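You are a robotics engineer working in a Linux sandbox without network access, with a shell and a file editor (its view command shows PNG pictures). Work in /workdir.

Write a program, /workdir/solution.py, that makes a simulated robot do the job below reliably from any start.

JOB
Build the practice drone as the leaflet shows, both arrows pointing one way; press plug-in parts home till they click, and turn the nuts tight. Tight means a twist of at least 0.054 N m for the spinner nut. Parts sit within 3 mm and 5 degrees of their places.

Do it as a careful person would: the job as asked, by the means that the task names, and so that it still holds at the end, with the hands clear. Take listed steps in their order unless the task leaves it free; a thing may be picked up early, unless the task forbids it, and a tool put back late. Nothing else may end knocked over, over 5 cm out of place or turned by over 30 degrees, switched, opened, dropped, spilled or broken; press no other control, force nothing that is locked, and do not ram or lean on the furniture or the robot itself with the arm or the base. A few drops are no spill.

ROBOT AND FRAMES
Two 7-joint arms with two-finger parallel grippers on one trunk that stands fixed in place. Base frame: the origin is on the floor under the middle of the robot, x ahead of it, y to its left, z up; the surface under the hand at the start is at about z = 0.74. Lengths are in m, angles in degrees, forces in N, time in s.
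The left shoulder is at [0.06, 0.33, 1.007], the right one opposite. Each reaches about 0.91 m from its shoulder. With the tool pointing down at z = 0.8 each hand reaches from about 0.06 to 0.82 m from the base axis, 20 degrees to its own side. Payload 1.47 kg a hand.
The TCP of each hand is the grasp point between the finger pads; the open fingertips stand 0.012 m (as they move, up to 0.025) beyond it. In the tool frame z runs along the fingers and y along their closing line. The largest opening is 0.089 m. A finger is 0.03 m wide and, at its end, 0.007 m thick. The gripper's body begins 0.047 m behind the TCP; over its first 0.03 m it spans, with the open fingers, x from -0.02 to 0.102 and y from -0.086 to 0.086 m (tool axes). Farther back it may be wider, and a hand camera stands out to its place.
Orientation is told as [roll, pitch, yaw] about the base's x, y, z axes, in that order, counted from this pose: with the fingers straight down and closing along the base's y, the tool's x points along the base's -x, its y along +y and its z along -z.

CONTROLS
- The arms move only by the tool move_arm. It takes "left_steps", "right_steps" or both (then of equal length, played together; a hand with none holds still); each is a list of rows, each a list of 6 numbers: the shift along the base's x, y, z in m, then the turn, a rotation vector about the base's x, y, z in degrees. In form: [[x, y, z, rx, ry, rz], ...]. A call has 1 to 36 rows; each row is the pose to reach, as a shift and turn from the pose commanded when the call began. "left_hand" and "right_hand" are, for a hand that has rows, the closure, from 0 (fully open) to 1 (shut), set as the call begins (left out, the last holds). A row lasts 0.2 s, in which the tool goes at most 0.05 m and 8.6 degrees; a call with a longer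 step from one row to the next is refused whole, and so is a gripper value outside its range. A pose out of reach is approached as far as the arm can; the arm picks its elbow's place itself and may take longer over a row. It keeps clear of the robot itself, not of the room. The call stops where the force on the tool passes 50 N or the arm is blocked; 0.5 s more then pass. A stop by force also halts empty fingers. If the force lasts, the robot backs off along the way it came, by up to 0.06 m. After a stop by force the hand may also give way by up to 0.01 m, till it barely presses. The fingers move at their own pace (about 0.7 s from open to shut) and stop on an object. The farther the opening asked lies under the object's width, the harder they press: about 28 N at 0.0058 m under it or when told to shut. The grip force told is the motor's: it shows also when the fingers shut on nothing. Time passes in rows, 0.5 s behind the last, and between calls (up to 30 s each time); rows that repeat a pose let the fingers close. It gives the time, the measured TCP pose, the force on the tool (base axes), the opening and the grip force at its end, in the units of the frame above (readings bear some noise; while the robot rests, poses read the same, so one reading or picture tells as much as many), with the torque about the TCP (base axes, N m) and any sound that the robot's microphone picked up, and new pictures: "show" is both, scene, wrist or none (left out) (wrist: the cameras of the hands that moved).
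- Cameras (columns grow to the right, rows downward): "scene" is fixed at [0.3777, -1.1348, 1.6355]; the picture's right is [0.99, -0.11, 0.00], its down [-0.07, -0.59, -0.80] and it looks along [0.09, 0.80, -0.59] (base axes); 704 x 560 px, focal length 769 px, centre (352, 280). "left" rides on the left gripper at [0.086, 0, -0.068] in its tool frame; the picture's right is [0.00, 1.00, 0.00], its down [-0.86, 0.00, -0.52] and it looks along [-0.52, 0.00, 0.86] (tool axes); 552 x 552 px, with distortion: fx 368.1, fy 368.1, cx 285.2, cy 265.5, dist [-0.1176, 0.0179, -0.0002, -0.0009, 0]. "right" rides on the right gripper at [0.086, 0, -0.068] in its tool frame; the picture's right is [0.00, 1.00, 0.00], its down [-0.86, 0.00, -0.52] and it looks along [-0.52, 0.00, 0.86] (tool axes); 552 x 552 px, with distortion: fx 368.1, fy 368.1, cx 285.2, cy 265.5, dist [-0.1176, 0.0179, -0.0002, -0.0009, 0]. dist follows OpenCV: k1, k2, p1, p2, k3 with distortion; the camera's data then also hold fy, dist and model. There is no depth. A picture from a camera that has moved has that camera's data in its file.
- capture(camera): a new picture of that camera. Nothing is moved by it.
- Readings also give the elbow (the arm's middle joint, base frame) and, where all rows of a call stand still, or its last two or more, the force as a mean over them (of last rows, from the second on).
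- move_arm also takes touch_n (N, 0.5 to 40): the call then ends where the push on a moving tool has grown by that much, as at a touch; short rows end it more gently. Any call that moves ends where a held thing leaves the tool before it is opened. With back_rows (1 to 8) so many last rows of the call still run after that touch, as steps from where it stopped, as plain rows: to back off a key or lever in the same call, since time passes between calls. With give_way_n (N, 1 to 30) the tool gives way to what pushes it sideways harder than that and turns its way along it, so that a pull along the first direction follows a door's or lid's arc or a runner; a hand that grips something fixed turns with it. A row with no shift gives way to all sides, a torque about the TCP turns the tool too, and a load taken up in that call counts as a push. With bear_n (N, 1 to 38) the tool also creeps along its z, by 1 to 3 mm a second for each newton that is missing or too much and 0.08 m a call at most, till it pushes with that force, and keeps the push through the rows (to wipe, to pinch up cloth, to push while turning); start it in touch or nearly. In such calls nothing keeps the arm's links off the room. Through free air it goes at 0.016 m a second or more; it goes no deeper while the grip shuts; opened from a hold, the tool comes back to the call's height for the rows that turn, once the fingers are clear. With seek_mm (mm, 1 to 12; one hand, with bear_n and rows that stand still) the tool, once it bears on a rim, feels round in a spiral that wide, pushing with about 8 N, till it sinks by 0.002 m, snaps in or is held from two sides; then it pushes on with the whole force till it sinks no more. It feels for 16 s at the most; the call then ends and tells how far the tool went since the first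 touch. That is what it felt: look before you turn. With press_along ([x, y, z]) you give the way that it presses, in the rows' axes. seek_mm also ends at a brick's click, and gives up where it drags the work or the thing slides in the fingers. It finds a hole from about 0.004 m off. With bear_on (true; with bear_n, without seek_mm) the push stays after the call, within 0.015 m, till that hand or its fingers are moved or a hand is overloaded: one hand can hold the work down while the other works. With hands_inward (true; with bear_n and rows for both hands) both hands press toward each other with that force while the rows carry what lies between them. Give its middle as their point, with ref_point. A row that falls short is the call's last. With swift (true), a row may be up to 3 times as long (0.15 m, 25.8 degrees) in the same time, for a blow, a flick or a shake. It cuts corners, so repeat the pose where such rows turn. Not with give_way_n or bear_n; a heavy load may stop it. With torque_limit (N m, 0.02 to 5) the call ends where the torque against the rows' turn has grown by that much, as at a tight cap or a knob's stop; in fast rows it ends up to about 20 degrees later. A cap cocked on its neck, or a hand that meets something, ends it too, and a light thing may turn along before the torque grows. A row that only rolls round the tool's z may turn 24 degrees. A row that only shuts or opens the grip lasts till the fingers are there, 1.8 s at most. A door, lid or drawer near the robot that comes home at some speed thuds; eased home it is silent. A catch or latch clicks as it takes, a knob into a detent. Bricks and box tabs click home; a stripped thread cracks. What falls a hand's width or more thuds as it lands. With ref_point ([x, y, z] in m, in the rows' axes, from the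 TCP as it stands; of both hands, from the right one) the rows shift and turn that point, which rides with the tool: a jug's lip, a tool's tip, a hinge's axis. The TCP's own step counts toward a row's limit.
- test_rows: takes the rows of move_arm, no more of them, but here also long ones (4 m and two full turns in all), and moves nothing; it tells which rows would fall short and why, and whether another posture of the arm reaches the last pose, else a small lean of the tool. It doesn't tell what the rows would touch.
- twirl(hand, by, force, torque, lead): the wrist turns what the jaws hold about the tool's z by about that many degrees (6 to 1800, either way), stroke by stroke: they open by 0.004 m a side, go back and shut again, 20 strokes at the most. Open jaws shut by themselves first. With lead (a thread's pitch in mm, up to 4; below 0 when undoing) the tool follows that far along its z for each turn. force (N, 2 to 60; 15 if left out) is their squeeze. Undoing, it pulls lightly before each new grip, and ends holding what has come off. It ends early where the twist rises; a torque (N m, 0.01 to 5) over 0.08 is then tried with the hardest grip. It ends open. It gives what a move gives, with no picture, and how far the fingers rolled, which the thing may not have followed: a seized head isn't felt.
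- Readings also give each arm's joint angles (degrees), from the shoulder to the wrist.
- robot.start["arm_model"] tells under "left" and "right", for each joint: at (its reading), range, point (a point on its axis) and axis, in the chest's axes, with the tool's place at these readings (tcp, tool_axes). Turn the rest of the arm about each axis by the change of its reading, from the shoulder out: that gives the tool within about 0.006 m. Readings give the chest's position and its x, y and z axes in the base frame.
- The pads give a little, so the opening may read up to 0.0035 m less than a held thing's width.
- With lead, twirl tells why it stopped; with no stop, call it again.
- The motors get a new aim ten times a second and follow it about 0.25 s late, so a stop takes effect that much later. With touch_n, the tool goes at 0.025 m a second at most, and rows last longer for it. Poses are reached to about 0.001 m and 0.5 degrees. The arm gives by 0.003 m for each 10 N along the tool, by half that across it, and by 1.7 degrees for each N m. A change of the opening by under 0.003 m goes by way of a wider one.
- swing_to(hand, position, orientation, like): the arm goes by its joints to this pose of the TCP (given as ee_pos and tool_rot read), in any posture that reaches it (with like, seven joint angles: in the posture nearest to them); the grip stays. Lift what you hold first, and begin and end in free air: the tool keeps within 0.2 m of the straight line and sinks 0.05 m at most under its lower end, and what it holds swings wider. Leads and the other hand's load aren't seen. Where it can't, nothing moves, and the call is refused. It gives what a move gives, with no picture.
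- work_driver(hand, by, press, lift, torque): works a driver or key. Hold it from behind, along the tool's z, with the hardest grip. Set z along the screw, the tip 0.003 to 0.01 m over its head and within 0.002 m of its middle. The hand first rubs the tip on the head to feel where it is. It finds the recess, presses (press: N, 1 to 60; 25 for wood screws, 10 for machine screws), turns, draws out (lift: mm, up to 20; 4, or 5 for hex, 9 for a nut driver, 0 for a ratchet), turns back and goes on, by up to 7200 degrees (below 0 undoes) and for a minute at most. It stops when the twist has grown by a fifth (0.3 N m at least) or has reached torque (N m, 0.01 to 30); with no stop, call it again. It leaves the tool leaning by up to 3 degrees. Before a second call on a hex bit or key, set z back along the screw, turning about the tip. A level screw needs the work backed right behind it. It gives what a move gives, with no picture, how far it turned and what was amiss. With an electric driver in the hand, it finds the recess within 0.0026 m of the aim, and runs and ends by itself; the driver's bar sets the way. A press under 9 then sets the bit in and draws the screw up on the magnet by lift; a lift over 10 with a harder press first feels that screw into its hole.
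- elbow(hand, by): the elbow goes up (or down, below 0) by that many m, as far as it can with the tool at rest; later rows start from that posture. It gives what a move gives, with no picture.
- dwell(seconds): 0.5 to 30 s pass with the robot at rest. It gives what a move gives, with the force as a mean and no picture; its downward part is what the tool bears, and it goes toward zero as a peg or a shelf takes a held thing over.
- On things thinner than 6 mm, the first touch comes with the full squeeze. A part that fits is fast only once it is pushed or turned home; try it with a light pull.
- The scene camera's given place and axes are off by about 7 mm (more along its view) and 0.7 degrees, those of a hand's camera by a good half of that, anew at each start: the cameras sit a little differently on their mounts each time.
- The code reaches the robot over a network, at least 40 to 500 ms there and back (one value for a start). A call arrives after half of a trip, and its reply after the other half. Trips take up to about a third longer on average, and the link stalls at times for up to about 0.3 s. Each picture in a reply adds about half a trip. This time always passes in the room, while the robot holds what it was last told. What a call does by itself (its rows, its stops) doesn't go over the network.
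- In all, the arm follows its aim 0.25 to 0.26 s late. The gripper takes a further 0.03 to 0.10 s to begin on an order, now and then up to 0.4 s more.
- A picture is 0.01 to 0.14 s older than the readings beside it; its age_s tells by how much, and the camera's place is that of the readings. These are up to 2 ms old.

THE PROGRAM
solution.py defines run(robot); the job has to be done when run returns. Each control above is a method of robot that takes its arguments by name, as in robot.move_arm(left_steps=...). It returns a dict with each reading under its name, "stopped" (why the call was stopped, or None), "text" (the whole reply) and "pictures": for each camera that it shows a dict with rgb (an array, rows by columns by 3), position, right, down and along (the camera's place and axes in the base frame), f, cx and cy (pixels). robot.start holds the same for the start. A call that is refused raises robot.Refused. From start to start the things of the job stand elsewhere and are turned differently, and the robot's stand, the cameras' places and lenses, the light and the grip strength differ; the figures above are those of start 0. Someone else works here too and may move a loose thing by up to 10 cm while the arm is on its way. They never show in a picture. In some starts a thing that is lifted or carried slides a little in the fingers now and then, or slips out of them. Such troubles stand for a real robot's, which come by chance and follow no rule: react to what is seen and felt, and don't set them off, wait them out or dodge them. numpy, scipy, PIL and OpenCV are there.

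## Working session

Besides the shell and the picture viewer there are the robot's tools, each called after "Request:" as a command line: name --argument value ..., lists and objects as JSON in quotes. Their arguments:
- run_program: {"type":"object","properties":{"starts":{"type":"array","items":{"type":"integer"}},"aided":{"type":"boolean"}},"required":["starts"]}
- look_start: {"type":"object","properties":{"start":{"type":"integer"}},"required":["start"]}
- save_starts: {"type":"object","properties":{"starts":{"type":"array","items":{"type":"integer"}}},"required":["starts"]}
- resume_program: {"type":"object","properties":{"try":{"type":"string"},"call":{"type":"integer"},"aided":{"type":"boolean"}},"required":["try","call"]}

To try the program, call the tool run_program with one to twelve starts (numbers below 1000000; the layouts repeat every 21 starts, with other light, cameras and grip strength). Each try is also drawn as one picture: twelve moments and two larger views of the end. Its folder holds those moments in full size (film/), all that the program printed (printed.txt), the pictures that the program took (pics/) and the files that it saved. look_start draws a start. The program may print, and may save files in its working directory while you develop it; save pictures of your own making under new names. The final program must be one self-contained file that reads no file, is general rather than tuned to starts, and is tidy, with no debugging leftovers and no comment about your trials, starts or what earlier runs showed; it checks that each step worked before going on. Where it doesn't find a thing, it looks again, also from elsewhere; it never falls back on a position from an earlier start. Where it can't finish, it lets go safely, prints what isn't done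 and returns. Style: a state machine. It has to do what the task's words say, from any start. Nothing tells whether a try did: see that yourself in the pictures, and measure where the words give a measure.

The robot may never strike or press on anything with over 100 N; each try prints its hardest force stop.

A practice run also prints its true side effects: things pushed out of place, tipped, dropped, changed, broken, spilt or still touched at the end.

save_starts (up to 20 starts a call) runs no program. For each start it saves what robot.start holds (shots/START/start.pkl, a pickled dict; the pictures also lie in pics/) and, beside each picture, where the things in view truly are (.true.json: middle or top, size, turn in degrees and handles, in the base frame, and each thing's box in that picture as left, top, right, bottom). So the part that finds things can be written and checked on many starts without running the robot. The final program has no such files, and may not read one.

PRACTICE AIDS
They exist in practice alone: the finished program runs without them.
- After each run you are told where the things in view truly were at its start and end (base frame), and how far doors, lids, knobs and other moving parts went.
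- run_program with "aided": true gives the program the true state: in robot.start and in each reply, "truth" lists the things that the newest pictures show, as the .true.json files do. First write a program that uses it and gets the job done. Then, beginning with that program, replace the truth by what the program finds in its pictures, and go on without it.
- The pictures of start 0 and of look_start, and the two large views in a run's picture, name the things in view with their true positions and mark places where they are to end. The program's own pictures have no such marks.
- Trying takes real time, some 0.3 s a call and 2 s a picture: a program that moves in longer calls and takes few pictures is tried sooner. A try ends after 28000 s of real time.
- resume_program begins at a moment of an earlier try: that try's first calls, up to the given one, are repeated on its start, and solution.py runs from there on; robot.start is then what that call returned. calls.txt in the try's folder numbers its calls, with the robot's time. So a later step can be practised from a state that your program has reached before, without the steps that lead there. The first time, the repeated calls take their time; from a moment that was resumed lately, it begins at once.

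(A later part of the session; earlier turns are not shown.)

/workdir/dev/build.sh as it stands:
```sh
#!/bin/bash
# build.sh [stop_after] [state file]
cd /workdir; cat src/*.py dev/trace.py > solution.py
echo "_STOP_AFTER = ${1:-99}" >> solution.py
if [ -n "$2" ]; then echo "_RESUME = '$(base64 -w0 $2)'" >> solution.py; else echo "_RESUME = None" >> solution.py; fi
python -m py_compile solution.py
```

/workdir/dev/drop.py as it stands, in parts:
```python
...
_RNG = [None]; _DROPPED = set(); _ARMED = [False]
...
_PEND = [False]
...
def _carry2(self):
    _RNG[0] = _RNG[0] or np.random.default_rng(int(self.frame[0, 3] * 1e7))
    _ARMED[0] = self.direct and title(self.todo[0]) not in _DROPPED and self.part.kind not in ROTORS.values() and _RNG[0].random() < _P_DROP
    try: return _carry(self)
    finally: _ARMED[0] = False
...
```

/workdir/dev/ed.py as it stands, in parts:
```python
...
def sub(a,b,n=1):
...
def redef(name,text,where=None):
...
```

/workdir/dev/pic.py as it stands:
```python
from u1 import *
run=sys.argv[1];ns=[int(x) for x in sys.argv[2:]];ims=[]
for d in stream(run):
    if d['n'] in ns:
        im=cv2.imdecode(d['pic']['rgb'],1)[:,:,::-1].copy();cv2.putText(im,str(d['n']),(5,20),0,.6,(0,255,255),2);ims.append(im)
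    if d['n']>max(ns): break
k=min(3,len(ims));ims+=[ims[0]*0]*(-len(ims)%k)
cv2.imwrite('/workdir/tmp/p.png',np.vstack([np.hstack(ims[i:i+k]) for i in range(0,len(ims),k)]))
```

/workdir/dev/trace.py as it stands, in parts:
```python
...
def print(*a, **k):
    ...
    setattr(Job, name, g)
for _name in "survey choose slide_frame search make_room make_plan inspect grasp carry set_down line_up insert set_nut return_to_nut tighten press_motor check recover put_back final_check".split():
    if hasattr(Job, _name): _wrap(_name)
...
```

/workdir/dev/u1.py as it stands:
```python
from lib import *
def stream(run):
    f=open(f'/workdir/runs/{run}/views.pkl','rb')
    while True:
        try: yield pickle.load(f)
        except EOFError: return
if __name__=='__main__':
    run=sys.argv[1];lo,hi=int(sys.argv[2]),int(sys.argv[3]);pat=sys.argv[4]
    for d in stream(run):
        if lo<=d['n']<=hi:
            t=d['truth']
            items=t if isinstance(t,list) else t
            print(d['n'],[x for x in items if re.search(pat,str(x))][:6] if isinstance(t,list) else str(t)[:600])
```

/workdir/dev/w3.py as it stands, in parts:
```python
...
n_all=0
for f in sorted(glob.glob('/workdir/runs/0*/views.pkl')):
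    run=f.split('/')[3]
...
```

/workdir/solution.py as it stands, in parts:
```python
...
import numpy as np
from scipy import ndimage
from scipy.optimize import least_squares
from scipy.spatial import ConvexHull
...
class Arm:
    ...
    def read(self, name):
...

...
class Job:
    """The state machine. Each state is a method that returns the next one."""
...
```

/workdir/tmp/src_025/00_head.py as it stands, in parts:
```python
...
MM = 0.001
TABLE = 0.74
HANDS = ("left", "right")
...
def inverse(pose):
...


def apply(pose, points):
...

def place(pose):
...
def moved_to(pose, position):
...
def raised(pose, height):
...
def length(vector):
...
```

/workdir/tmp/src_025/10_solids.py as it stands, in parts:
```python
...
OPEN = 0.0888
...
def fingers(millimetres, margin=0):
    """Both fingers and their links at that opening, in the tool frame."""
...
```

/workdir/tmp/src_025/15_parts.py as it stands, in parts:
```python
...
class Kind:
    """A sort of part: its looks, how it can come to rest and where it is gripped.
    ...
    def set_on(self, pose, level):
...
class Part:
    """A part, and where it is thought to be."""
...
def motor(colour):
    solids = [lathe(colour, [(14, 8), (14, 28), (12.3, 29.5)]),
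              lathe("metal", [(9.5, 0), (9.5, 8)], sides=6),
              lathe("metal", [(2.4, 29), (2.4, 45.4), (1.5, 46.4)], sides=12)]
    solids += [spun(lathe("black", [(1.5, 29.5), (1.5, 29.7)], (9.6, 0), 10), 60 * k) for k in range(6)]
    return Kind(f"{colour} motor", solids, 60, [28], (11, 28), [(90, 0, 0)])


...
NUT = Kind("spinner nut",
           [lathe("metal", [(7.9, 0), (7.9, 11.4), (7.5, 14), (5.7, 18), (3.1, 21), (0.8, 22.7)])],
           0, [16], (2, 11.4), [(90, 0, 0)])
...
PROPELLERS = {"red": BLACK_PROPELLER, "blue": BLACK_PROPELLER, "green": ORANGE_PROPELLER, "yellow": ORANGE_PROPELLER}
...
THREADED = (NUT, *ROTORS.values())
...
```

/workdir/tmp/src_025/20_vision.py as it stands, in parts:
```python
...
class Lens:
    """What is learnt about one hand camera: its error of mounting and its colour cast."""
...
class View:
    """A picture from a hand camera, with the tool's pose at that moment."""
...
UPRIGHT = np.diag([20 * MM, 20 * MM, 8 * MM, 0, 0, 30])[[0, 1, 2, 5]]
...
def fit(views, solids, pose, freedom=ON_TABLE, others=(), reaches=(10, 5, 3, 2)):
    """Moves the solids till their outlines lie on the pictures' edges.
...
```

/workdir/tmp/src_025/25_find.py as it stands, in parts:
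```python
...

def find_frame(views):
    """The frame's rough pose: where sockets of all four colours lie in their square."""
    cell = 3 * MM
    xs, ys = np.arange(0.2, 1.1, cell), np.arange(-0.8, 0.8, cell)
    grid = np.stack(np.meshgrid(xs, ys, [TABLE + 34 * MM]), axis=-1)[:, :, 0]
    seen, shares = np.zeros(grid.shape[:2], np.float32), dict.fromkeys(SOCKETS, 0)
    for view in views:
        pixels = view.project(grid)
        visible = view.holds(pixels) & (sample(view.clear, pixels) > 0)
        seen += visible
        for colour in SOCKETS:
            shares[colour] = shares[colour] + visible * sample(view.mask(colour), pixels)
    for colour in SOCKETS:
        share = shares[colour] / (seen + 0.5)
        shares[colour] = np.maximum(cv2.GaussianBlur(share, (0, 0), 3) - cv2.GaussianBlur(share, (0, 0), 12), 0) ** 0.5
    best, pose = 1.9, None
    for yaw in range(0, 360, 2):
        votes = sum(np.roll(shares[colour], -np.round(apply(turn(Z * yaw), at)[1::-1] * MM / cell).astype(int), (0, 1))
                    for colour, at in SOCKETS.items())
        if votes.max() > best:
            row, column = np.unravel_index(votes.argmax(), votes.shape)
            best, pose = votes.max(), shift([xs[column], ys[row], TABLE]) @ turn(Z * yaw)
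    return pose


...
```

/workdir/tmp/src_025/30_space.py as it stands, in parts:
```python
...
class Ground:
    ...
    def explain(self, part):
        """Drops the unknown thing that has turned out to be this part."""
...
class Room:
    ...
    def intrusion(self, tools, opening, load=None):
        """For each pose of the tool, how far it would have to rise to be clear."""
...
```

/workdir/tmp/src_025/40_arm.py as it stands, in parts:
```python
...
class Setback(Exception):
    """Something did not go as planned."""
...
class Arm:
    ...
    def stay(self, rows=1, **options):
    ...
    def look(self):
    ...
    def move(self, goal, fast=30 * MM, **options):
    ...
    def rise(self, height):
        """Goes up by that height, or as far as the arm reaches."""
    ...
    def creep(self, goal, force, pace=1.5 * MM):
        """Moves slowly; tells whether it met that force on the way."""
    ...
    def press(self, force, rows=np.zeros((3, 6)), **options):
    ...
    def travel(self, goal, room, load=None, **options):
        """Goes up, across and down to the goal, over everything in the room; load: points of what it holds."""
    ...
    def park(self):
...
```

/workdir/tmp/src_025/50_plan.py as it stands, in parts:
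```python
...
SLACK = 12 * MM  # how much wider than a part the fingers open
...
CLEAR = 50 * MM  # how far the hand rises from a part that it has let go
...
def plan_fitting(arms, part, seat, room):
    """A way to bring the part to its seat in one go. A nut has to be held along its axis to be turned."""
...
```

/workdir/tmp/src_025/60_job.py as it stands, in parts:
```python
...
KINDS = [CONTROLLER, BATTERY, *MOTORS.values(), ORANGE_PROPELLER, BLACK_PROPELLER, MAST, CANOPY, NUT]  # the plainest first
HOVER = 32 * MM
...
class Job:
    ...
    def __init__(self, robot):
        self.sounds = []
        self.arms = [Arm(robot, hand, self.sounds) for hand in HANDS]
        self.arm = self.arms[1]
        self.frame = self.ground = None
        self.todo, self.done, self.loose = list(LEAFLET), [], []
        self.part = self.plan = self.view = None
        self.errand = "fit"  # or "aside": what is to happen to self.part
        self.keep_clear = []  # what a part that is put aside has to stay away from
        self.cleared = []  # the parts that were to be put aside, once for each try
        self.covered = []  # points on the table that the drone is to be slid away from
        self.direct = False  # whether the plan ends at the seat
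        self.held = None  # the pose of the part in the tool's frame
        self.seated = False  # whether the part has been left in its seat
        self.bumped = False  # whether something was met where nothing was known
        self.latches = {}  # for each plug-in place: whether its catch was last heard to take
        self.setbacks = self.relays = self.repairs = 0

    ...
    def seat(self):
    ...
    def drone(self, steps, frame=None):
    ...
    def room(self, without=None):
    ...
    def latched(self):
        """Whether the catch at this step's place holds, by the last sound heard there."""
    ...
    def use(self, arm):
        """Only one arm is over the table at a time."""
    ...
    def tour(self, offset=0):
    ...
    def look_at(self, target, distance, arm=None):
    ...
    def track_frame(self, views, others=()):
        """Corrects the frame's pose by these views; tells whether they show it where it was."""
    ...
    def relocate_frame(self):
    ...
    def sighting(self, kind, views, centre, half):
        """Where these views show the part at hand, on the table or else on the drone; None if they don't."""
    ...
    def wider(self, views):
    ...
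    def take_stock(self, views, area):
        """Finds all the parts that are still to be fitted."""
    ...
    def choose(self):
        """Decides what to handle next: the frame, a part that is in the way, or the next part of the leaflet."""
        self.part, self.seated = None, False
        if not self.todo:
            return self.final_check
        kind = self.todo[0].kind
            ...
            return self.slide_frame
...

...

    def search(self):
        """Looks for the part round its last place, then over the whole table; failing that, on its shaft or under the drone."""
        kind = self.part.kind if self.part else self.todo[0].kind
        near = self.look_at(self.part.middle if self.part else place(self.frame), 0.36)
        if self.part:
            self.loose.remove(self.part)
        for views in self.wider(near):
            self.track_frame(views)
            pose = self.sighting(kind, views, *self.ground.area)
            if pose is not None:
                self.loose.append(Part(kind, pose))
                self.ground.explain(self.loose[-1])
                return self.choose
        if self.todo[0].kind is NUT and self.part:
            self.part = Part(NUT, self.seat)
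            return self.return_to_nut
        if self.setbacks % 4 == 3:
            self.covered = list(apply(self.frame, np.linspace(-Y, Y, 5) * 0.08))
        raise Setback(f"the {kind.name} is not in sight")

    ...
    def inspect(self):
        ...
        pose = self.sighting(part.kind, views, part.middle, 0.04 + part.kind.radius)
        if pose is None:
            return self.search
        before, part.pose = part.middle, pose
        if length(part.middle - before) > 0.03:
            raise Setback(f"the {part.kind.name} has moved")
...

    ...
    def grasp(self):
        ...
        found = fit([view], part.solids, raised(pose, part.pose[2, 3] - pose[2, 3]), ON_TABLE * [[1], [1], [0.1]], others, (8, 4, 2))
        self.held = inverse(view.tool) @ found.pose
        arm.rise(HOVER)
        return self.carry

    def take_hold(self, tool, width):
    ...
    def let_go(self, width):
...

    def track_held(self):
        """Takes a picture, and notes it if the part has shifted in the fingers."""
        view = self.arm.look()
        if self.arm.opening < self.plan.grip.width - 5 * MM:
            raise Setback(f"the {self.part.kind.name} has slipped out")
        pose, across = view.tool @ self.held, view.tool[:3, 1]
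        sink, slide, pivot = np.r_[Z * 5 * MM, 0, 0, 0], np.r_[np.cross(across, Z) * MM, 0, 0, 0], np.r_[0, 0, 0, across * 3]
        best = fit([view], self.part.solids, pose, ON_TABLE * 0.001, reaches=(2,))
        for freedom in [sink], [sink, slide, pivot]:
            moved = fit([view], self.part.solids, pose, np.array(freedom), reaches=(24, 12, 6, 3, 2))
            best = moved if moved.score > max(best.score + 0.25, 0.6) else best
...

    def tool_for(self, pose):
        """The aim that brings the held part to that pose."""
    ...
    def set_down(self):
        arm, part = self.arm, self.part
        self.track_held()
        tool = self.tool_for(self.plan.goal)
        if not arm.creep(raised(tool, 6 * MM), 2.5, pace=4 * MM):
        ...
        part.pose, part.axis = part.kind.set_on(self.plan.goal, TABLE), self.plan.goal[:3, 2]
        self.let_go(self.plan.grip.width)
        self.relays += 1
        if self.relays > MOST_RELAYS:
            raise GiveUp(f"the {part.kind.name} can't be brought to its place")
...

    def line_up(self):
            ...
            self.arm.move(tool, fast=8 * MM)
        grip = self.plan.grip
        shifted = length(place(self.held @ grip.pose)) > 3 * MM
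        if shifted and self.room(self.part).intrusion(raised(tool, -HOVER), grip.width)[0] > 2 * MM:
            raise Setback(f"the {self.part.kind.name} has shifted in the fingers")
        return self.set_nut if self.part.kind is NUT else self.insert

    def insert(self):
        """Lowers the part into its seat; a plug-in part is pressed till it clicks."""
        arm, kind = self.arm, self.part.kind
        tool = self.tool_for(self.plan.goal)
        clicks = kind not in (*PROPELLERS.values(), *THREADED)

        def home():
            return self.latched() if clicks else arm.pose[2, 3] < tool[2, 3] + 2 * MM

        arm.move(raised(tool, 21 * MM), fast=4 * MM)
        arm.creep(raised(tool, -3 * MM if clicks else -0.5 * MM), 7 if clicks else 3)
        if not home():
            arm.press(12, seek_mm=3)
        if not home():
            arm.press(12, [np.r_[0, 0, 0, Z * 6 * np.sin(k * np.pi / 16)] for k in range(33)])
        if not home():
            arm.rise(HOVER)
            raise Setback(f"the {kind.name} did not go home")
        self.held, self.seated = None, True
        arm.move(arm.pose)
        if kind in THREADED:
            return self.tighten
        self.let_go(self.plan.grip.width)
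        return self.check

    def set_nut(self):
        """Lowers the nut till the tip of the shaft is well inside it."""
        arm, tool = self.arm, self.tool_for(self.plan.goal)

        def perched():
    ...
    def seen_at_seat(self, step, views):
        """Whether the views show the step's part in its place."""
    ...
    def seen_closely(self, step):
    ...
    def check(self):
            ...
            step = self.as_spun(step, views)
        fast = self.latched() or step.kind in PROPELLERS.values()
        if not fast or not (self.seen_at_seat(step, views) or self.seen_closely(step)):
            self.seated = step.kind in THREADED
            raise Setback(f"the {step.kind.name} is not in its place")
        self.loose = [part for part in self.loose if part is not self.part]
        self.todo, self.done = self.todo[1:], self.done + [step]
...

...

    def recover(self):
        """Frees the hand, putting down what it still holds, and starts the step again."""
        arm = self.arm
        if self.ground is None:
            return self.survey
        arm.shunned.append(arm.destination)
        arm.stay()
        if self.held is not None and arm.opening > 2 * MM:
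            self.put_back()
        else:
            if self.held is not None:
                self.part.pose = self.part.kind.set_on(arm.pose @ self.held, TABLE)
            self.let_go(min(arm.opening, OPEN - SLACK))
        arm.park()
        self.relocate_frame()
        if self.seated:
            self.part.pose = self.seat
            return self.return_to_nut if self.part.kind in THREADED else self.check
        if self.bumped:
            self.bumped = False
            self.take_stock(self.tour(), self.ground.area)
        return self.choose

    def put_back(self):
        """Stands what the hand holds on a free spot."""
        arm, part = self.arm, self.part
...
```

```bash
cd /workdir/dev && grep -nE "^  3(8[0-9]|9[0-9]) .*show" ../runs/025_start44/trace.txt | cut -c1-90; f=../runs/025_start44/trace.txt; grep -E "find blue motor: \['" $f | cut -c1-90 | tail -8; python pic.py 025_start44 385 389
```

```text
619:  381 905.8 l move_1 {'show': 'wrist'} [586.4 276.9 261.7] y-6.1 t0.2 F[ 0.3  0.5 -0.5
621:  383 910.4 l move_1 {'show': 'wrist'} [448.9 290.4 278.9] y-5.7 t31.2 F[-0.4  0.2 -0.
630:  385 920.9 l move_1 {'show': 'wrist'} [489.9 286.4 102.9] y-5.7 t0.2 F[ 0.5 -0.9  0.4
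634:  389 928.6 l move_1 {'show': 'wrist'} [467.4 322.4  95.5] y-65.7 t30.7 F[ 0.6 -0.6  0
641:  392 937.0 l move_1 {'show': 'wrist'} [582.  278.9 253.7] y-5.8 t0.3 F[ 0.1 -0.8 -0.1
644:  395 942.7 l move_1 {'show': 'wrist'} [443.4 289.7 270.6] y-5.9 t30.8 F[ 0.4 -0.3  0.
653:  397 953.2 l move_1 {'show': 'wrist'} [494.5 287.9 110.8] y-5.4 t0.1 F[-0.4  0.3  0. 
     find blue motor: ['0.53 [488. 269.  14.] y-171.1 t90.0']
     find blue motor: ['0.58 [487.4 273.9  14. ] y-167.9 t90.0']
     find blue motor: ['0.57 [493.3 267.9  22. ] y-161.3 t90.0']
     find blue motor: ['0.53 [492.5 271.6  14. ] y-148.9 t90.0']
     find blue motor: ['0.57 [485.1 284.5   0. ] y41.2 t0.0']
     find blue motor: ['0.55 [487.8 270.4  15.8] y-172.8 t81.8']
     find blue motor: ['0.63 [618.3 316.3  14. ] y90.8 t90.0']
     find blue motor: ['0.92 [618.9 310.3   0. ] y32.3 t0.0']
```

View /workdir/tmp/p.png

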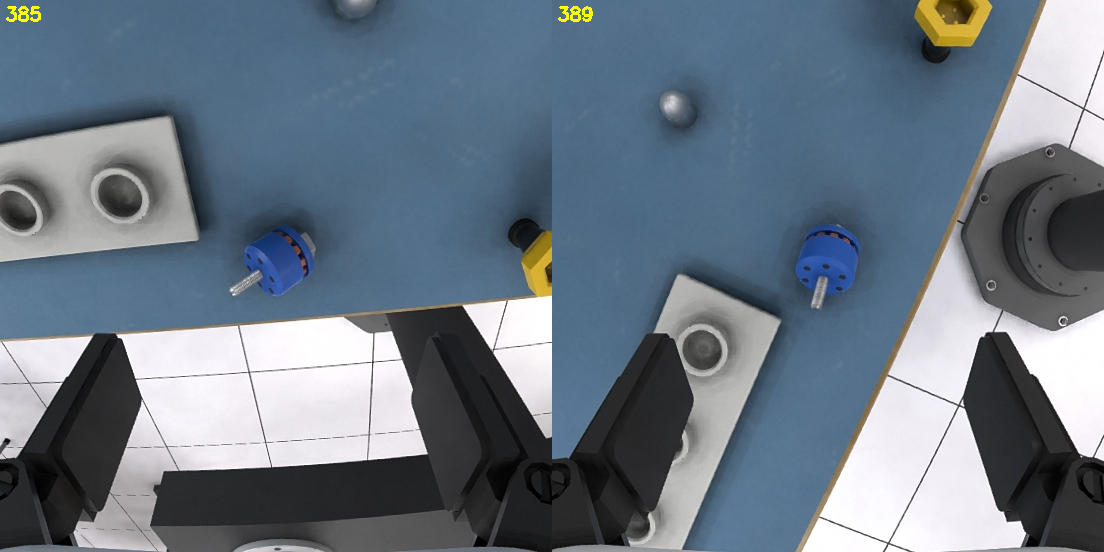

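```bash
cd /workdir/dev && python - <<'E'
from ed import *
sub('''return Kind(f"{colour} motor", solids, 60, [28], (11, 28), [(90, 0, 0)])''','''return Kind(f"{colour} motor", solids, 60, [28], (11, 28), [(90, 0, 0), (54, 0, 0)])''')
sub('''        self.seated = False  # whether the part has been left in its seat
''','''        self.astray = False  # whether the part is away from where it was last seen at rest
        self.seated = False  # whether it has been left in its seat
''')
sub('''        self.part, self.seated = None, False
        if not self.todo:''','''        self.part, self.astray, self.seated = None, False, False
        if not self.todo:''')
redef('search','''
    def search(self):
        """Looks for the part round its last place, then over the whole table; failing that, in its seat or under the drone."""
        kind = self.part.kind if self.part else self.todo[0].kind
        self.loose, self.astray = [part for part in self.loose if part is not self.part], False
        for views in self.wider(self.look_at(self.part.middle if self.part else place(self.frame), 0.36)):
            self.track_frame(views)
            pose = self.sighting(kind, views, *self.ground.area)
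            if pose is not None:
                self.loose.append(Part(kind, pose))
                self.ground.explain(self.loose[-1])
                return self.choose
        if self.part and self.errand == "fit" and (kind is NUT or self.seen_closely(self.todo[0])):
            return self.regrip
        if self.setbacks % 4 == 3:
            self.covered = list(apply(self.frame, np.linspace(-Y, Y, 5) * 0.08))
        raise Setback(f"the {kind.name} is not in sight")
''')
sub('''        if pose is None:
            return self.search
        before''','''        if pose is None:
            self.astray = True
            raise Setback(f"the {part.kind.name} is not where it was")
        before''')
sub('''        self.held = inverse(view.tool) @ found.pose
        arm.rise(HOVER)''','''        self.held, self.astray = inverse(view.tool) @ found.pose, True
        arm.rise(HOVER)''')
redef('track_held','''
    def track_held(self):
        """Takes a picture, and notes it if the part has slid down in the fingers."""
        view = self.arm.look()
        if self.arm.opening < self.plan.grip.width - 5 * MM:
            raise Setback(f"the {self.part.kind.name} has slipped out")
        self.part.pose = as_sunk(view, self.part.solids, view.tool @ self.held)
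        self.held = inverse(view.tool) @ self.part.pose
        return view
''')
sub('''def find_frame(views):''','''def as_sunk(view, solids, pose):
    """The pose of a held part: as it was, unless the picture clearly shows it lower."""
    stay, *trials = (fit([view], solids, raised(pose, -depth * MM), UPRIGHT[2:3] / 8, reaches=(3, 2)) for depth in range(0, 13, 2))
    best = max(trials, key=lambda trial: trial.score)
    return best.pose if best.score > max(stay.score + 0.15, 0.4) and best.pose[2, 3] < pose[2, 3] - 1.5 * MM else pose


def find_frame(views):''')
sub('''        self.let_go(self.plan.grip.width)
        self.relays += 1''','''        self.let_go(self.plan.grip.width)
        self.astray = False
        self.relays += 1''')
sub('''        grip = self.plan.grip
        shifted = length(place(self.held @ grip.pose)) > 3 * MM
        if shifted and self.room(self.part).intrusion(raised(tool, -HOVER), grip.width)[0] > 2 * MM:
            raise Setback(f"the {self.part.kind.name} has shifted in the fingers")
        return self.set_nut if self.part.kind is NUT else self.insert''','''        kind, grip = self.part.kind, self.plan.grip
        slip = place(self.held) - place(inverse(grip.pose))
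        cramped = length(slip) > 3 * MM and self.room(self.part).intrusion(raised(tool, -HOVER), grip.width)[0] > 2 * MM
        if cramped or kind is NUT and slip[2] > 2.5 * MM:
            raise Setback(f"the {kind.name} has shifted in the fingers")
        return self.set_nut if kind is NUT else self.insert''')
redef('insert','''
    def insert(self):
        """Lowers the part into its seat."""
        tool = self.tool_for(self.plan.goal)
        depth, force = (0.5 * MM, 3) if self.part.kind in PROPELLERS.values() else (3 * MM, 7)
        self.arm.move(raised(tool, 21 * MM), fast=4 * MM)
        self.arm.creep(raised(tool, -depth), force)
        return self.press_home

    def press_home(self):
        """Works the part down if it isn't yet; a plug-in part till it clicks."""
        arm, kind, tool = self.arm, self.part.kind, self.tool_for(self.plan.goal)

        def home():
            return arm.pose[2, 3] < tool[2, 3] + 2 * MM if kind in PROPELLERS.values() else self.latched()

        if not home():
            arm.press(12, seek_mm=3)
        if not home():
            arm.press(12, [np.r_[0, 0, 0, Z * 6 * np.sin(k * np.pi / 16)] for k in range(33)])
        if not home():
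            arm.rise(HOVER)
            raise Setback(f"the {kind.name} did not go home")
        self.held, self.seated = None, True
        if kind in THREADED:
            return self.tighten
        self.let_go(self.plan.grip.width)
        return self.check
''')
redef('return_to_nut','''
    def regrip(self):
        """Takes hold of the part again, if it is in its seat."""
        part = self.part
        part.pose, self.astray, self.seated = self.seat, True, False
        self.plan = plan_fitting(self.arms, part, self.seat, self.room(part))
        if not self.plan:
            raise Setback(f"the {part.kind.name} is out of reach")
        _, arm, grip, goal = self.plan
        self.use(arm)
        arm.travel(raised(goal @ grip.pose, CLEAR), self.room(), opening=grip.width + SLACK)
        self.track_frame([arm.look()], [part])
        part.pose = moved_to(goal, place(self.seat))
        self.take_hold(raised(part.pose @ grip.pose, 3 * MM), grip.width)
        if part.kind in THREADED:
            self.seated = True
            return self.tighten
        self.held = inverse(arm.pose) @ part.pose
        return self.press_home
''')
sub('''        fast = self.latched() or step.kind in PROPELLERS.values()
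        if not fast or not (self.seen_at_seat(step, views) or self.seen_closely(step)):
            self.seated = step.kind in THREADED
            raise Setback(f"the {step.kind.name} is not in its place")
''','''        if not (self.seen_at_seat(step, views) or self.seen_closely(step)):
            self.seated = step.kind in THREADED
            raise Setback(f"the {step.kind.name} is not in its place")
        if not (self.latched() or step.kind in PROPELLERS.values()):
            raise Setback(f"the catch has let go of the {step.kind.name}")
''')
redef('recover','''
    def recover(self):
        """Frees the hand, putting down what it still holds, and takes the step up again."""
        arm, part = self.arm, self.part
        if self.ground is None:
            return self.survey
        arm.shunned.append(arm.destination)
        arm.stay()
        if self.held is not None:
            part.pose = arm.pose @ self.held
        if self.held is not None and arm.opening > 2 * MM:
            self.put_back()
        else:
            self.let_go(min(arm.opening, OPEN - SLACK))
        if self.astray:
            part.pose, part.axis = part.kind.set_on(part.pose, TABLE), Z
        arm.park()
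        self.relocate_frame()
        if self.seated:
            return self.check if part.kind in PROPELLERS.values() else self.regrip
        if self.bumped:
            self.bumped = self.astray = False
            self.take_stock(self.tour(), self.ground.area)
        return self.search if self.astray else self.choose
''')
sub('''        arm, part = self.arm, self.part
        part.pose = arm.pose @ self.held
        if arm.opening <''','''        arm, part = self.arm, self.part
        if arm.opening <''')
sub('return_to_nut tighten','regrip press_home tighten')
E
cat > w4.py <<'E'
# sink detection on recorded views: false alarms, and hits when the belief is lifted by 4 mm
from u1 import *
import collections
stat=collections.defaultdict(lambda:[0,0,0])
for f in sorted(glob.glob('/workdir/runs/0*/views.pkl')):
    run=f.split('/')[3]
    if run[:3] not in sys.argv[1:]: continue
    h0=None
    for d in stream(run):
        s=d['state']
        if s['held'] is None or s['part'] is None or d['opening']<.01: h0=None;continue
        if h0 is None: h0=s['held']
        kind=next(q for q in KINDS if q.name==s['loose'][s['part']][0])
        p=dict(d['pic']);p['rgb']=cv2.imdecode(p['rgb'],1);L=Lens();L.error,L.gain=s['arms'][HANDS.index(d['hand'])][:2];v=View(p,L,d['opening'])
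        pose=v.tool@h0
        a=(pose-as_sunk(v,kind.solids,pose))[2,3]*1e3;b=(raised(pose,.004)-as_sunk(v,kind.solids,raised(pose,.004)))[2,3]*1e3
        st=stat[kind.name.split()[-1]];st[0]+=1;st[1]+=a!=0;st[2]+=abs(b-4)>1.3
        if a or abs(b-4)>1.3: print(f'{run[:3]}_{run[-2:]}:{d["n"]} {kind.name[-5:]} {a:.1f} {b:.1f}',end=' | ',flush=True)
print('\n',{k:[int(x) for x in v] for k,v in stat.items()})
E
python w4.py 025 015 > ../tmp/a1.txt 2>&1 & python w4.py 017 023 > ../tmp/a2.txt 2>&1; wait; cat ../tmp/a[12].txt
```

```text
015_21:151 ttery 0.0 0.0 | 015_21:180 motor 3.1 7.1 | 015_21:182 motor 3.3 7.3 | 015_21:258 motor 0.0 0.0 | 015_21:260 motor 0.0 0.0 | 015_21:311 eller 0.0 0.0 | 015_21:316 eller 0.0 0.0 | 015_21:337 eller 0.0 0.0 | 015_21:342 eller 0.0 0.0 | 015_21:362 eller 0.0 0.0 | 015_21:367 eller 0.0 0.0 | 015_21:369 eller 0.0 0.0 | 015_21:391 eller 0.0 0.0 | 015_21:395 eller 0.0 0.0 | 015_22:123 anopy 0.0 0.0 | 015_22:128 anopy 0.0 0.0 | 015_22:151 ttery 0.0 0.0 | 015_22:155 ttery 0.0 0.0 | 015_31:152 ttery 0.0 0.0 | 015_31:156 ttery 0.0 0.0 | 015_31:182 motor 0.0 5.6 | 015_31:188 motor 0.0 0.0 | 015_31:335 eller 0.0 0.0 | 015_31:340 eller 0.0 0.0 | 015_31:342 eller 0.0 0.0 | 015_31:363 eller 0.0 0.0 | 015_31:389 eller 0.0 0.0 | 015_31:394 eller 0.0 0.0 | 015_31:415 eller 0.0 0.0 | 015_31:420 eller 0.0 0.0 | 015_34:122 anopy 0.0 0.0 | 015_34:126 anopy 0.0 0.0 | 015_34:128 anopy 0.0 0.0 | 015_34:132 anopy 0.0 0.0 | 015_34:156 anopy 0.0 0.0 | 015_34:160 anopy 0.0 0.0 | 015_34:162 anopy 0.0 0.0 | 015_34:166 anopy 0.0 0.0 | 015_34:190 anopy 0.0 0.0 | 015_34:194 anopy 0.0 0.0 | 015_34:200 anopy 0.0 0.0 | 015_34:224 anopy 0.0 0.0 | 015_34:228 anopy 0.0 0.0 | 015_34:230 anopy 0.0 0.0 | 015_34:234 anopy 0.0 0.0 | 015_34:257 anopy 0.0 0.0 | 015_34:261 anopy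 0.0 0.0 | 015_34:281 ttery 0.0 0.0 | 015_34:338 motor 4.1 8.1 | 015_34:340 motor 4.1 8.1 | 015_34:423  mast 0.0 0.0 | 015_34:446 eller 0.0 0.0 | 015_34:451 eller 0.0 0.0 | 015_34:473 eller 0.0 0.0 | 015_34:478 eller 0.0 0.0 | 015_34:500 eller 0.0 0.0 | 015_34:505 eller 0.0 0.0 | 015_34:541 eller 0.0 0.0 | 015_34:545 eller 0.0 0.0 | 025_42:171 ttery 0.0 0.0 | 025_42:388 eller 0.0 0.0 | 025_42:393 eller 0.0 0.0 | 025_42:416 eller 0.0 0.0 | 025_42:421 eller 0.0 0.0 | 025_42:442 eller 0.0 0.0 | 025_42:447 eller 0.0 0.0 | 025_42:469 eller 0.0 0.0 | 025_42:474 eller 0.0 0.0 | 025_43:106 anopy 0.0 0.0 | 025_43:111 anopy 0.0 0.0 | 025_43:352 eller 0.0 0.0 | 025_43:357 eller 0.0 0.0 | 025_43:359 eller 0.0 0.0 | 025_43:381 eller 0.0 0.0 | 025_43:386 eller 0.0 0.0 | 025_43:409 eller 0.0 0.0 | 025_43:414 eller 0.0 0.0 | 025_43:437 eller 0.0 0.0 | 025_43:442 eller 0.0 0.0 | 025_44:178 ttery 0.0 0.0 | 025_44:183 ttery 0.0 0.0 | 025_44:572 motor 0.0 0.0 | 025_44:578 motor 0.0 0.0 | 025_44:603 motor 0.0 0.0 | 025_44:654 motor 0.0 5.9 | 025_44:719  mast 0.0 0.0 | 025_44:747 eller 0.0 0.0 | 025_44:752 eller 0.0 0.0 | 025_44:773 eller 0.0 0.0 | 025_44:778 eller 0.0 0.0 | 025_44:801 eller 0.0 0.0 | 025_44:806 eller 0.0 0.0 | 025_44:828 eller 0.0 0.0 | 025_44:833 eller 0.0 0.0 | 025_51:78 oller 0.0 0.0 | 025_51:83 oller 0.0 0.0 | 025_51:134 anopy 0.0 0.0 | 025_51:138 anopy 0.0 0.0 | 025_51:187 ttery 0.0 0.0 | 025_51:192 ttery 0.0 0.0 | 025_51:459 eller 0.0 0.0 | 025_51:464 eller 0.0 0.0 | 025_51:487 eller 0.0 0.0 | 025_51:492 eller 0.0 0.0 | 025_51:514 eller 0.0 0.0 | 025_51:519 eller 0.0 0.0 | 025_51:541 eller 0.0 0.0 | 025_51:546 eller 0.0 0.0 | 025_53:220 ttery 0.0 0.0 | 025_53:224 ttery 0.0 0.0 | 025_53:251 r nut 0.0 0.0 | 025_53:256 r nut 0.0 0.0 | 025_53:456 eller 0.0 0.0 | 025_53:461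 eller 0.0 0.0 | 025_53:483 eller 0.0 0.0 | 025_53:488 eller 0.0 0.0 | 025_53:510 eller 0.0 0.0 | 025_53:515 eller 0.0 0.0 | 025_53:537 eller 0.0 0.0 | 025_53:542 eller 0.0 0.0 | 025_53:568 r nut 0.0 0.0 | 025_57:106 anopy 0.0 0.0 | 025_57:111 anopy 0.0 0.0 | 025_57:133 ttery 0.0 0.0 | 025_57:138 ttery 0.0 0.0 | 025_57:387 eller 0.0 0.0 | 025_57:392 eller 0.0 0.0 | 025_57:413 eller 0.0 0.0 | 025_57:418 eller 0.0 0.0 | 025_57:438 eller 0.0 0.0 | 025_57:443 eller 0.0 0.0 | 025_57:464 eller 0.0 0.0 | 025_57:469 eller 0.0 0.0 | 025_58:173 ttery 0.0 0.0 | 025_58:235 motor 3.7 7.7 | 025_58:237 motor 3.7 7.7 | 025_58:422 eller 0.0 0.0 | 025_58:427 eller 0.0 0.0 | 025_58:448 eller 0.0 0.0 | 025_58:453 eller 0.0 0.0 | 025_58:475 eller 0.0 0.0 | 025_58:479 eller 0.0 0.0 | 025_58:501 eller 0.0 0.0 | 025_58:506 eller 0.0 0.0 | 
 {'controller': [28, 0, 2], 'canopy': [44, 0, 25], 'battery': [23, 0, 16], 'motor': [94, 6, 14], 'mast': [21, 0, 2], 'propeller': [83, 0, 82], 'nut': [128, 0, 3]}
017_22:81 oller 4.0 8.0 | 017_22:83 oller 4.0 8.0 | 017_22:107 anopy 0.0 0.0 | 017_22:112 anopy 0.0 0.0 | 017_22:136 ttery 0.0 0.0 | 017_22:342 eller 0.0 0.0 | 017_22:347 eller 0.0 0.0 | 017_22:369 eller 0.0 0.0 | 017_22:374 eller 0.0 0.0 | 017_22:396 eller 0.0 0.0 | 017_22:400 eller 0.0 0.0 | 017_22:539 r nut 0.0 0.0 | 017_23:182 ttery 0.0 0.0 | 017_23:219 motor 3.8 7.8 | 017_23:221 motor 3.8 0.0 | 017_23:342 motor 0.0 0.0 | 017_23:473 eller 0.0 0.0 | 017_23:478 eller 0.0 0.0 | 017_23:499 eller 0.0 0.0 | 017_23:504 eller 0.0 0.0 | 017_23:526 eller 0.0 0.0 | 017_23:531 eller 0.0 0.0 | 017_23:553 eller 0.0 0.0 | 017_23:558 eller 0.0 0.0 | 017_23:838 r nut 0.0 0.0 | 017_23:842 r nut 0.0 0.0 | 017_23:844 r nut 12.9 0.0 | 017_23:848 r nut 3.2 7.2 | 017_24:261 motor 0.0 0.0 | 017_24:267 motor 0.0 5.3 | 017_24:422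 eller 0.0 0.0 | 017_24:426 eller 0.0 0.0 | 017_24:475 eller 0.0 0.0 | 017_24:480 eller 0.0 0.0 | 017_30:79 oller 0.0 0.0 | 017_30:176 ttery 0.0 0.0 | 017_30:181 ttery 0.0 0.0 | 017_30:388 eller 0.0 0.0 | 017_30:393 eller 0.0 0.0 | 017_30:415 eller 0.0 0.0 | 017_30:420 eller 0.0 0.0 | 017_30:469 eller 0.0 0.0 | 017_30:474 eller 0.0 0.0 | 017_30:613 r nut 0.0 2.5 | 017_32:183 ttery 0.0 0.0 | 017_32:189 ttery 0.0 0.0 | 017_32:343 eller 0.0 0.0 | 017_32:348 eller 0.0 0.0 | 017_32:370 eller 0.0 0.0 | 017_32:374 eller 0.0 0.0 | 017_32:395 eller 0.0 0.0 | 017_32:400 eller 0.0 0.0 | 017_32:422 eller 0.0 0.0 | 017_32:426 eller 0.0 0.0 | 017_36:108 anopy 0.0 0.0 | 017_36:113 anopy 0.0 0.0 | 017_36:135 ttery 0.0 0.0 | 017_36:139 ttery 0.0 0.0 | 017_36:275 motor 4.1 8.1 | 017_36:277 motor 4.1 8.1 | 017_36:459 eller 0.0 0.0 | 017_36:464 eller 0.0 0.0 | 017_36:487 eller 0.0 0.0 | 017_36:492 eller 0.0 0.0 | 017_36:514 eller 0.0 0.0 | 017_36:518 eller 0.0 0.0 | 017_36:540 eller 0.0 0.0 | 017_36:545 eller 0.0 0.0 | 017_36:682 r nut 0.0 2.3 | 017_36:774 r nut 0.0 0.0 | 017_36:845 r nut 4.1 0.0 | 017_36:948 r nut 0.0 0.0 | 017_37:132 ttery 0.0 0.0 | 017_37:295 eller 0.0 0.0 | 017_37:300 eller 0.0 0.0 | 017_37:323 eller 0.0 0.0 | 017_37:328 eller 0.0 0.0 | 017_37:356 eller 0.0 0.0 | 017_37:361 eller 0.0 0.0 | 017_37:411 eller 0.0 0.0 | 017_37:416 eller 0.0 0.0 | 017_37:712 r nut 0.0 0.0 | 017_38:131 ttery 0.0 0.0 | 017_38:375 eller 0.0 0.0 | 017_38:379 eller 0.0 0.0 | 017_38:406 eller 0.0 0.0 | 017_38:411 eller 0.0 0.0 | 017_38:434 eller 0.0 0.0 | 017_38:438 eller 0.0 0.0 | 017_38:708 r nut 3.0 7.0 | 017_38:710 r nut 10.6 0.0 | 023_25:143 ttery 0.0 0.0 | 023_25:355 eller 0.0 0.0 | 023_25:360 eller 0.0 0.0 | 023_25:362 eller 0.0 0.0 | 023_25:384 eller 0.0 0.0 | 023_25:389 eller 0.0 0.0 | 023_25:411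 eller 0.0 0.0 | 023_25:416 eller 0.0 0.0 | 023_25:439 eller 0.0 0.0 | 023_25:444 eller 0.0 0.0 | 023_26:372 eller 0.0 0.0 | 023_26:377 eller 0.0 0.0 | 023_26:410 eller 0.0 0.0 | 023_26:415 eller 0.0 0.0 | 023_26:437 eller 0.0 0.0 | 023_26:442 eller 0.0 0.0 | 023_26:465 eller 0.0 0.0 | 023_26:469 eller 0.0 0.0 | 023_27:130 ttery 0.0 0.0 | 023_27:134 ttery 0.0 0.0 | 023_27:349 eller 0.0 0.0 | 023_27:354 eller 0.0 0.0 | 023_27:387 eller 0.0 0.0 | 023_27:392 eller 0.0 0.0 | 023_27:413 eller 0.0 0.0 | 023_27:417 eller 0.0 0.0 | 023_27:437 eller 0.0 0.0 | 023_27:442 eller 0.0 0.0 | 023_31:215 ttery 0.0 0.0 | 023_31:220 ttery 0.0 0.0 | 023_31:243 motor 0.0 0.0 | 023_31:424 eller 0.0 0.0 | 023_31:429 eller 0.0 0.0 | 023_31:451 eller 0.0 0.0 | 023_31:456 eller 0.0 0.0 | 023_31:477 eller 0.0 0.0 | 023_31:481 eller 0.0 0.0 | 023_31:502 eller 0.0 0.0 | 023_31:507 eller 0.0 0.0 | 023_34:132 ttery 0.0 0.0 | 023_34:284  mast 0.0 0.0 | 023_34:313 eller 0.0 0.0 | 023_34:318 eller 0.0 0.0 | 023_34:340 eller 0.0 0.0 | 023_34:345 eller 0.0 0.0 | 023_34:367 eller 0.0 0.0 | 023_34:372 eller 0.0 0.0 | 023_34:395 eller 0.0 0.0 | 023_34:399 eller 0.0 0.0 | 023_34:547 r nut 0.0 0.0 | 023_35:262 ttery 0.0 0.0 | 023_35:267 ttery 0.0 0.0 | 023_35:480 eller 0.0 0.0 | 023_35:485 eller 0.0 0.0 | 023_35:508 eller 0.0 0.0 | 023_35:513 eller 0.0 0.0 | 023_35:536 eller 0.0 0.0 | 023_35:541 eller 0.0 0.0 | 023_35:562 eller 0.0 0.0 | 023_35:567 eller 0.0 0.0 | 023_35:597 r nut 0.0 0.0 | 023_39:133 ttery 0.0 0.0 | 023_39:138 ttery 0.0 0.0 | 023_39:374 eller 0.0 0.0 | 023_39:379 eller 0.0 0.0 | 023_39:401 eller 0.0 0.0 | 023_39:406 eller 0.0 0.0 | 023_39:426 eller 0.0 0.0 | 023_39:431 eller 0.0 0.0 | 023_39:452 eller 0.0 0.0 | 023_39:457 eller 0.0 0.0 | 023_40:133 ttery 0.0 0.0 | 023_40:138 ttery 0.0 0.0 | 023_40:305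 eller 0.0 0.0 | 023_40:310 eller 0.0 0.0 | 023_40:330 eller 0.0 0.0 | 023_40:335 eller 0.0 0.0 | 023_40:357 eller 0.0 0.0 | 023_40:362 eller 0.0 0.0 | 023_40:384 eller 0.0 0.0 | 023_40:389 eller 0.0 0.0 | 023_40:580 r nut 0.0 0.0 | 
 {'controller': [36, 2, 3], 'canopy': [37, 0, 4], 'battery': [36, 0, 22], 'motor': [159, 4, 8], 'mast': [32, 0, 1], 'propeller': [125, 0, 119], 'nut': [214, 5, 16]}
```

```bash
cd /workdir && cat >> dev/drop.py <<'E'
_let_go = Job.let_go
def _let_go2(self, width):
    if _sys._getframe(1).f_code.co_name == "press_home" and self.part.kind not in PROPELLERS.values() and _RNG[0].random() < .15:
        self.arm.move(raised(self.arm.pose, .0015)); self.arm.stay(2); print("TUG", self.part.kind.name, self.sounds, end=": "); _PEND[0] = True
    return _let_go(self, width)
Job.let_go = _let_go2
E
sed -i 's/_RNG\[0\].random() < _P_DROP/_RNG[0].random() < (_P_DROP if len(self.done) > 7 or len(self.done) < 2 else .15)/' dev/drop.py
dev/build.sh; cat dev/drop.py >> solution.py; echo "_P_DROP = .35" >> solution.py; python -m py_compile solution.py; cat > dev/names.py <<'E'
# crude check for undefined globals and attributes
import ast,glob,builtins
src=''.join(open(f).read() for f in sorted(glob.glob('/workdir/src/*.py')));t=ast.parse(src)
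import symtable
top=symtable.symtable(src,'s','exec');G={s.get_name() for s in top.get_symbols() if s.is_assigned() or s.is_imported() or s.is_namespace()}|set(dir(builtins));used=set()
def walk(tb):
    for s in tb.get_symbols():
        if s.is_referenced() and (s.is_global() or tb is top):
            used.add(s.get_name())
            if s.get_name() not in G: print('undefined',s.get_name(),'in',tb.get_name())
        if tb.get_type()=='function' and s.is_local() and not s.is_referenced() and s.get_name()!='_' and not any(s.get_name() in c.get_identifiers() for c in tb.get_children()): print('unused',s.get_name(),'in',tb.get_name())
    for c in tb.get_children(): walk(c)
walk(top);print('unused globals',G-used-set(dir(builtins)))
attrs={n.attr for n in ast.walk(t) if isinstance(n,ast.Attribute) and isinstance(n.ctx,ast.Load)}
for c in t.body:
    if isinstance(c,ast.ClassDef):
        have={f.name for f in c.body if isinstance(f,ast.FunctionDef)}|{n.attr for n in ast.walk(c) if isinstance(n,ast.Attribute) and isinstance(n.ctx,ast.Store)}
        need={n.attr for n in ast.walk(c) if isinstance(n,ast.Attribute) and isinstance(n.value,ast.Name) and n.value.id=='self'}
        if need-have or have-attrs-{'__init__'}: print(c.name,'missing',need-have,'unused',have-attrs-{'__init__'})
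E
python dev/names.py
```

```text
unused at in lathe
unused angles in lathe
unused at in block
unused low in slab
unused high in slab
unused margin in fingers
unused side in fingers
unused count in scatter
unused pitch in propeller
unused solids in fit
unused others in fit
unused moved in errors
unused .0 in genexpr
unused .0 in genexpr
unused on_top in evidence
unused alike in evidence
unused .0 in genexpr
unused .0 in genexpr
unused layer in likely_spots
unused .0 in genexpr
unused .0 in genexpr
unused .0 in genexpr
unused .0 in genexpr
unused .0 in genexpr
unused .0 in genexpr
unused solids in calibrate
unused .0 in genexpr
unused pose in errors
unused .0 in genexpr
unused farthest in line
unused .0 in genexpr
unused most_lean in holds_on
unused .0 in genexpr
unused kind in plan_move
unused seat in seats
unused most_lean in plan_fitting
unused .0 in genexpr
unused space in stances
unused spot in stances
unused gap in stances
unused attitudes in stances
unused frames in overreach
unused distance in viewpoints
unused robot in __init__
unused without in things
unused .0 in genexpr
unused .0 in genexpr
unused heights in sighting
unused .0 in genexpr
unused .0 in genexpr
unused .0 in genexpr
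unused kind in handiest
unused step in slide_frame
unused .0 in genexpr
unused views in final_check
unused .0 in genexpr
unused .0 in genexpr
unused globals {'rotor', 'motor', 'run', 'ndimage'}
View missing set() unused {'on_level'}
Arm missing set() unused {'weigh'}
```

```bash
cd /workdir/dev && sed -i "/tb.get_type()=='function'/d" names.py && grep -c ndimage ../src/*.py | grep -v :0; python - <<'E'
from ed import *
sub("from scipy import ndimage\n","")
redef('on_level','');redef('weigh','')
E
cd ..; python dev/names.py; dev/build.sh; cat dev/drop.py >> solution.py; echo "_P_DROP = .35" >> solution.py; python -m py_compile solution.py
```

```text
../src/00_head.py:1
unused globals {'run', 'rotor', 'motor'}
```

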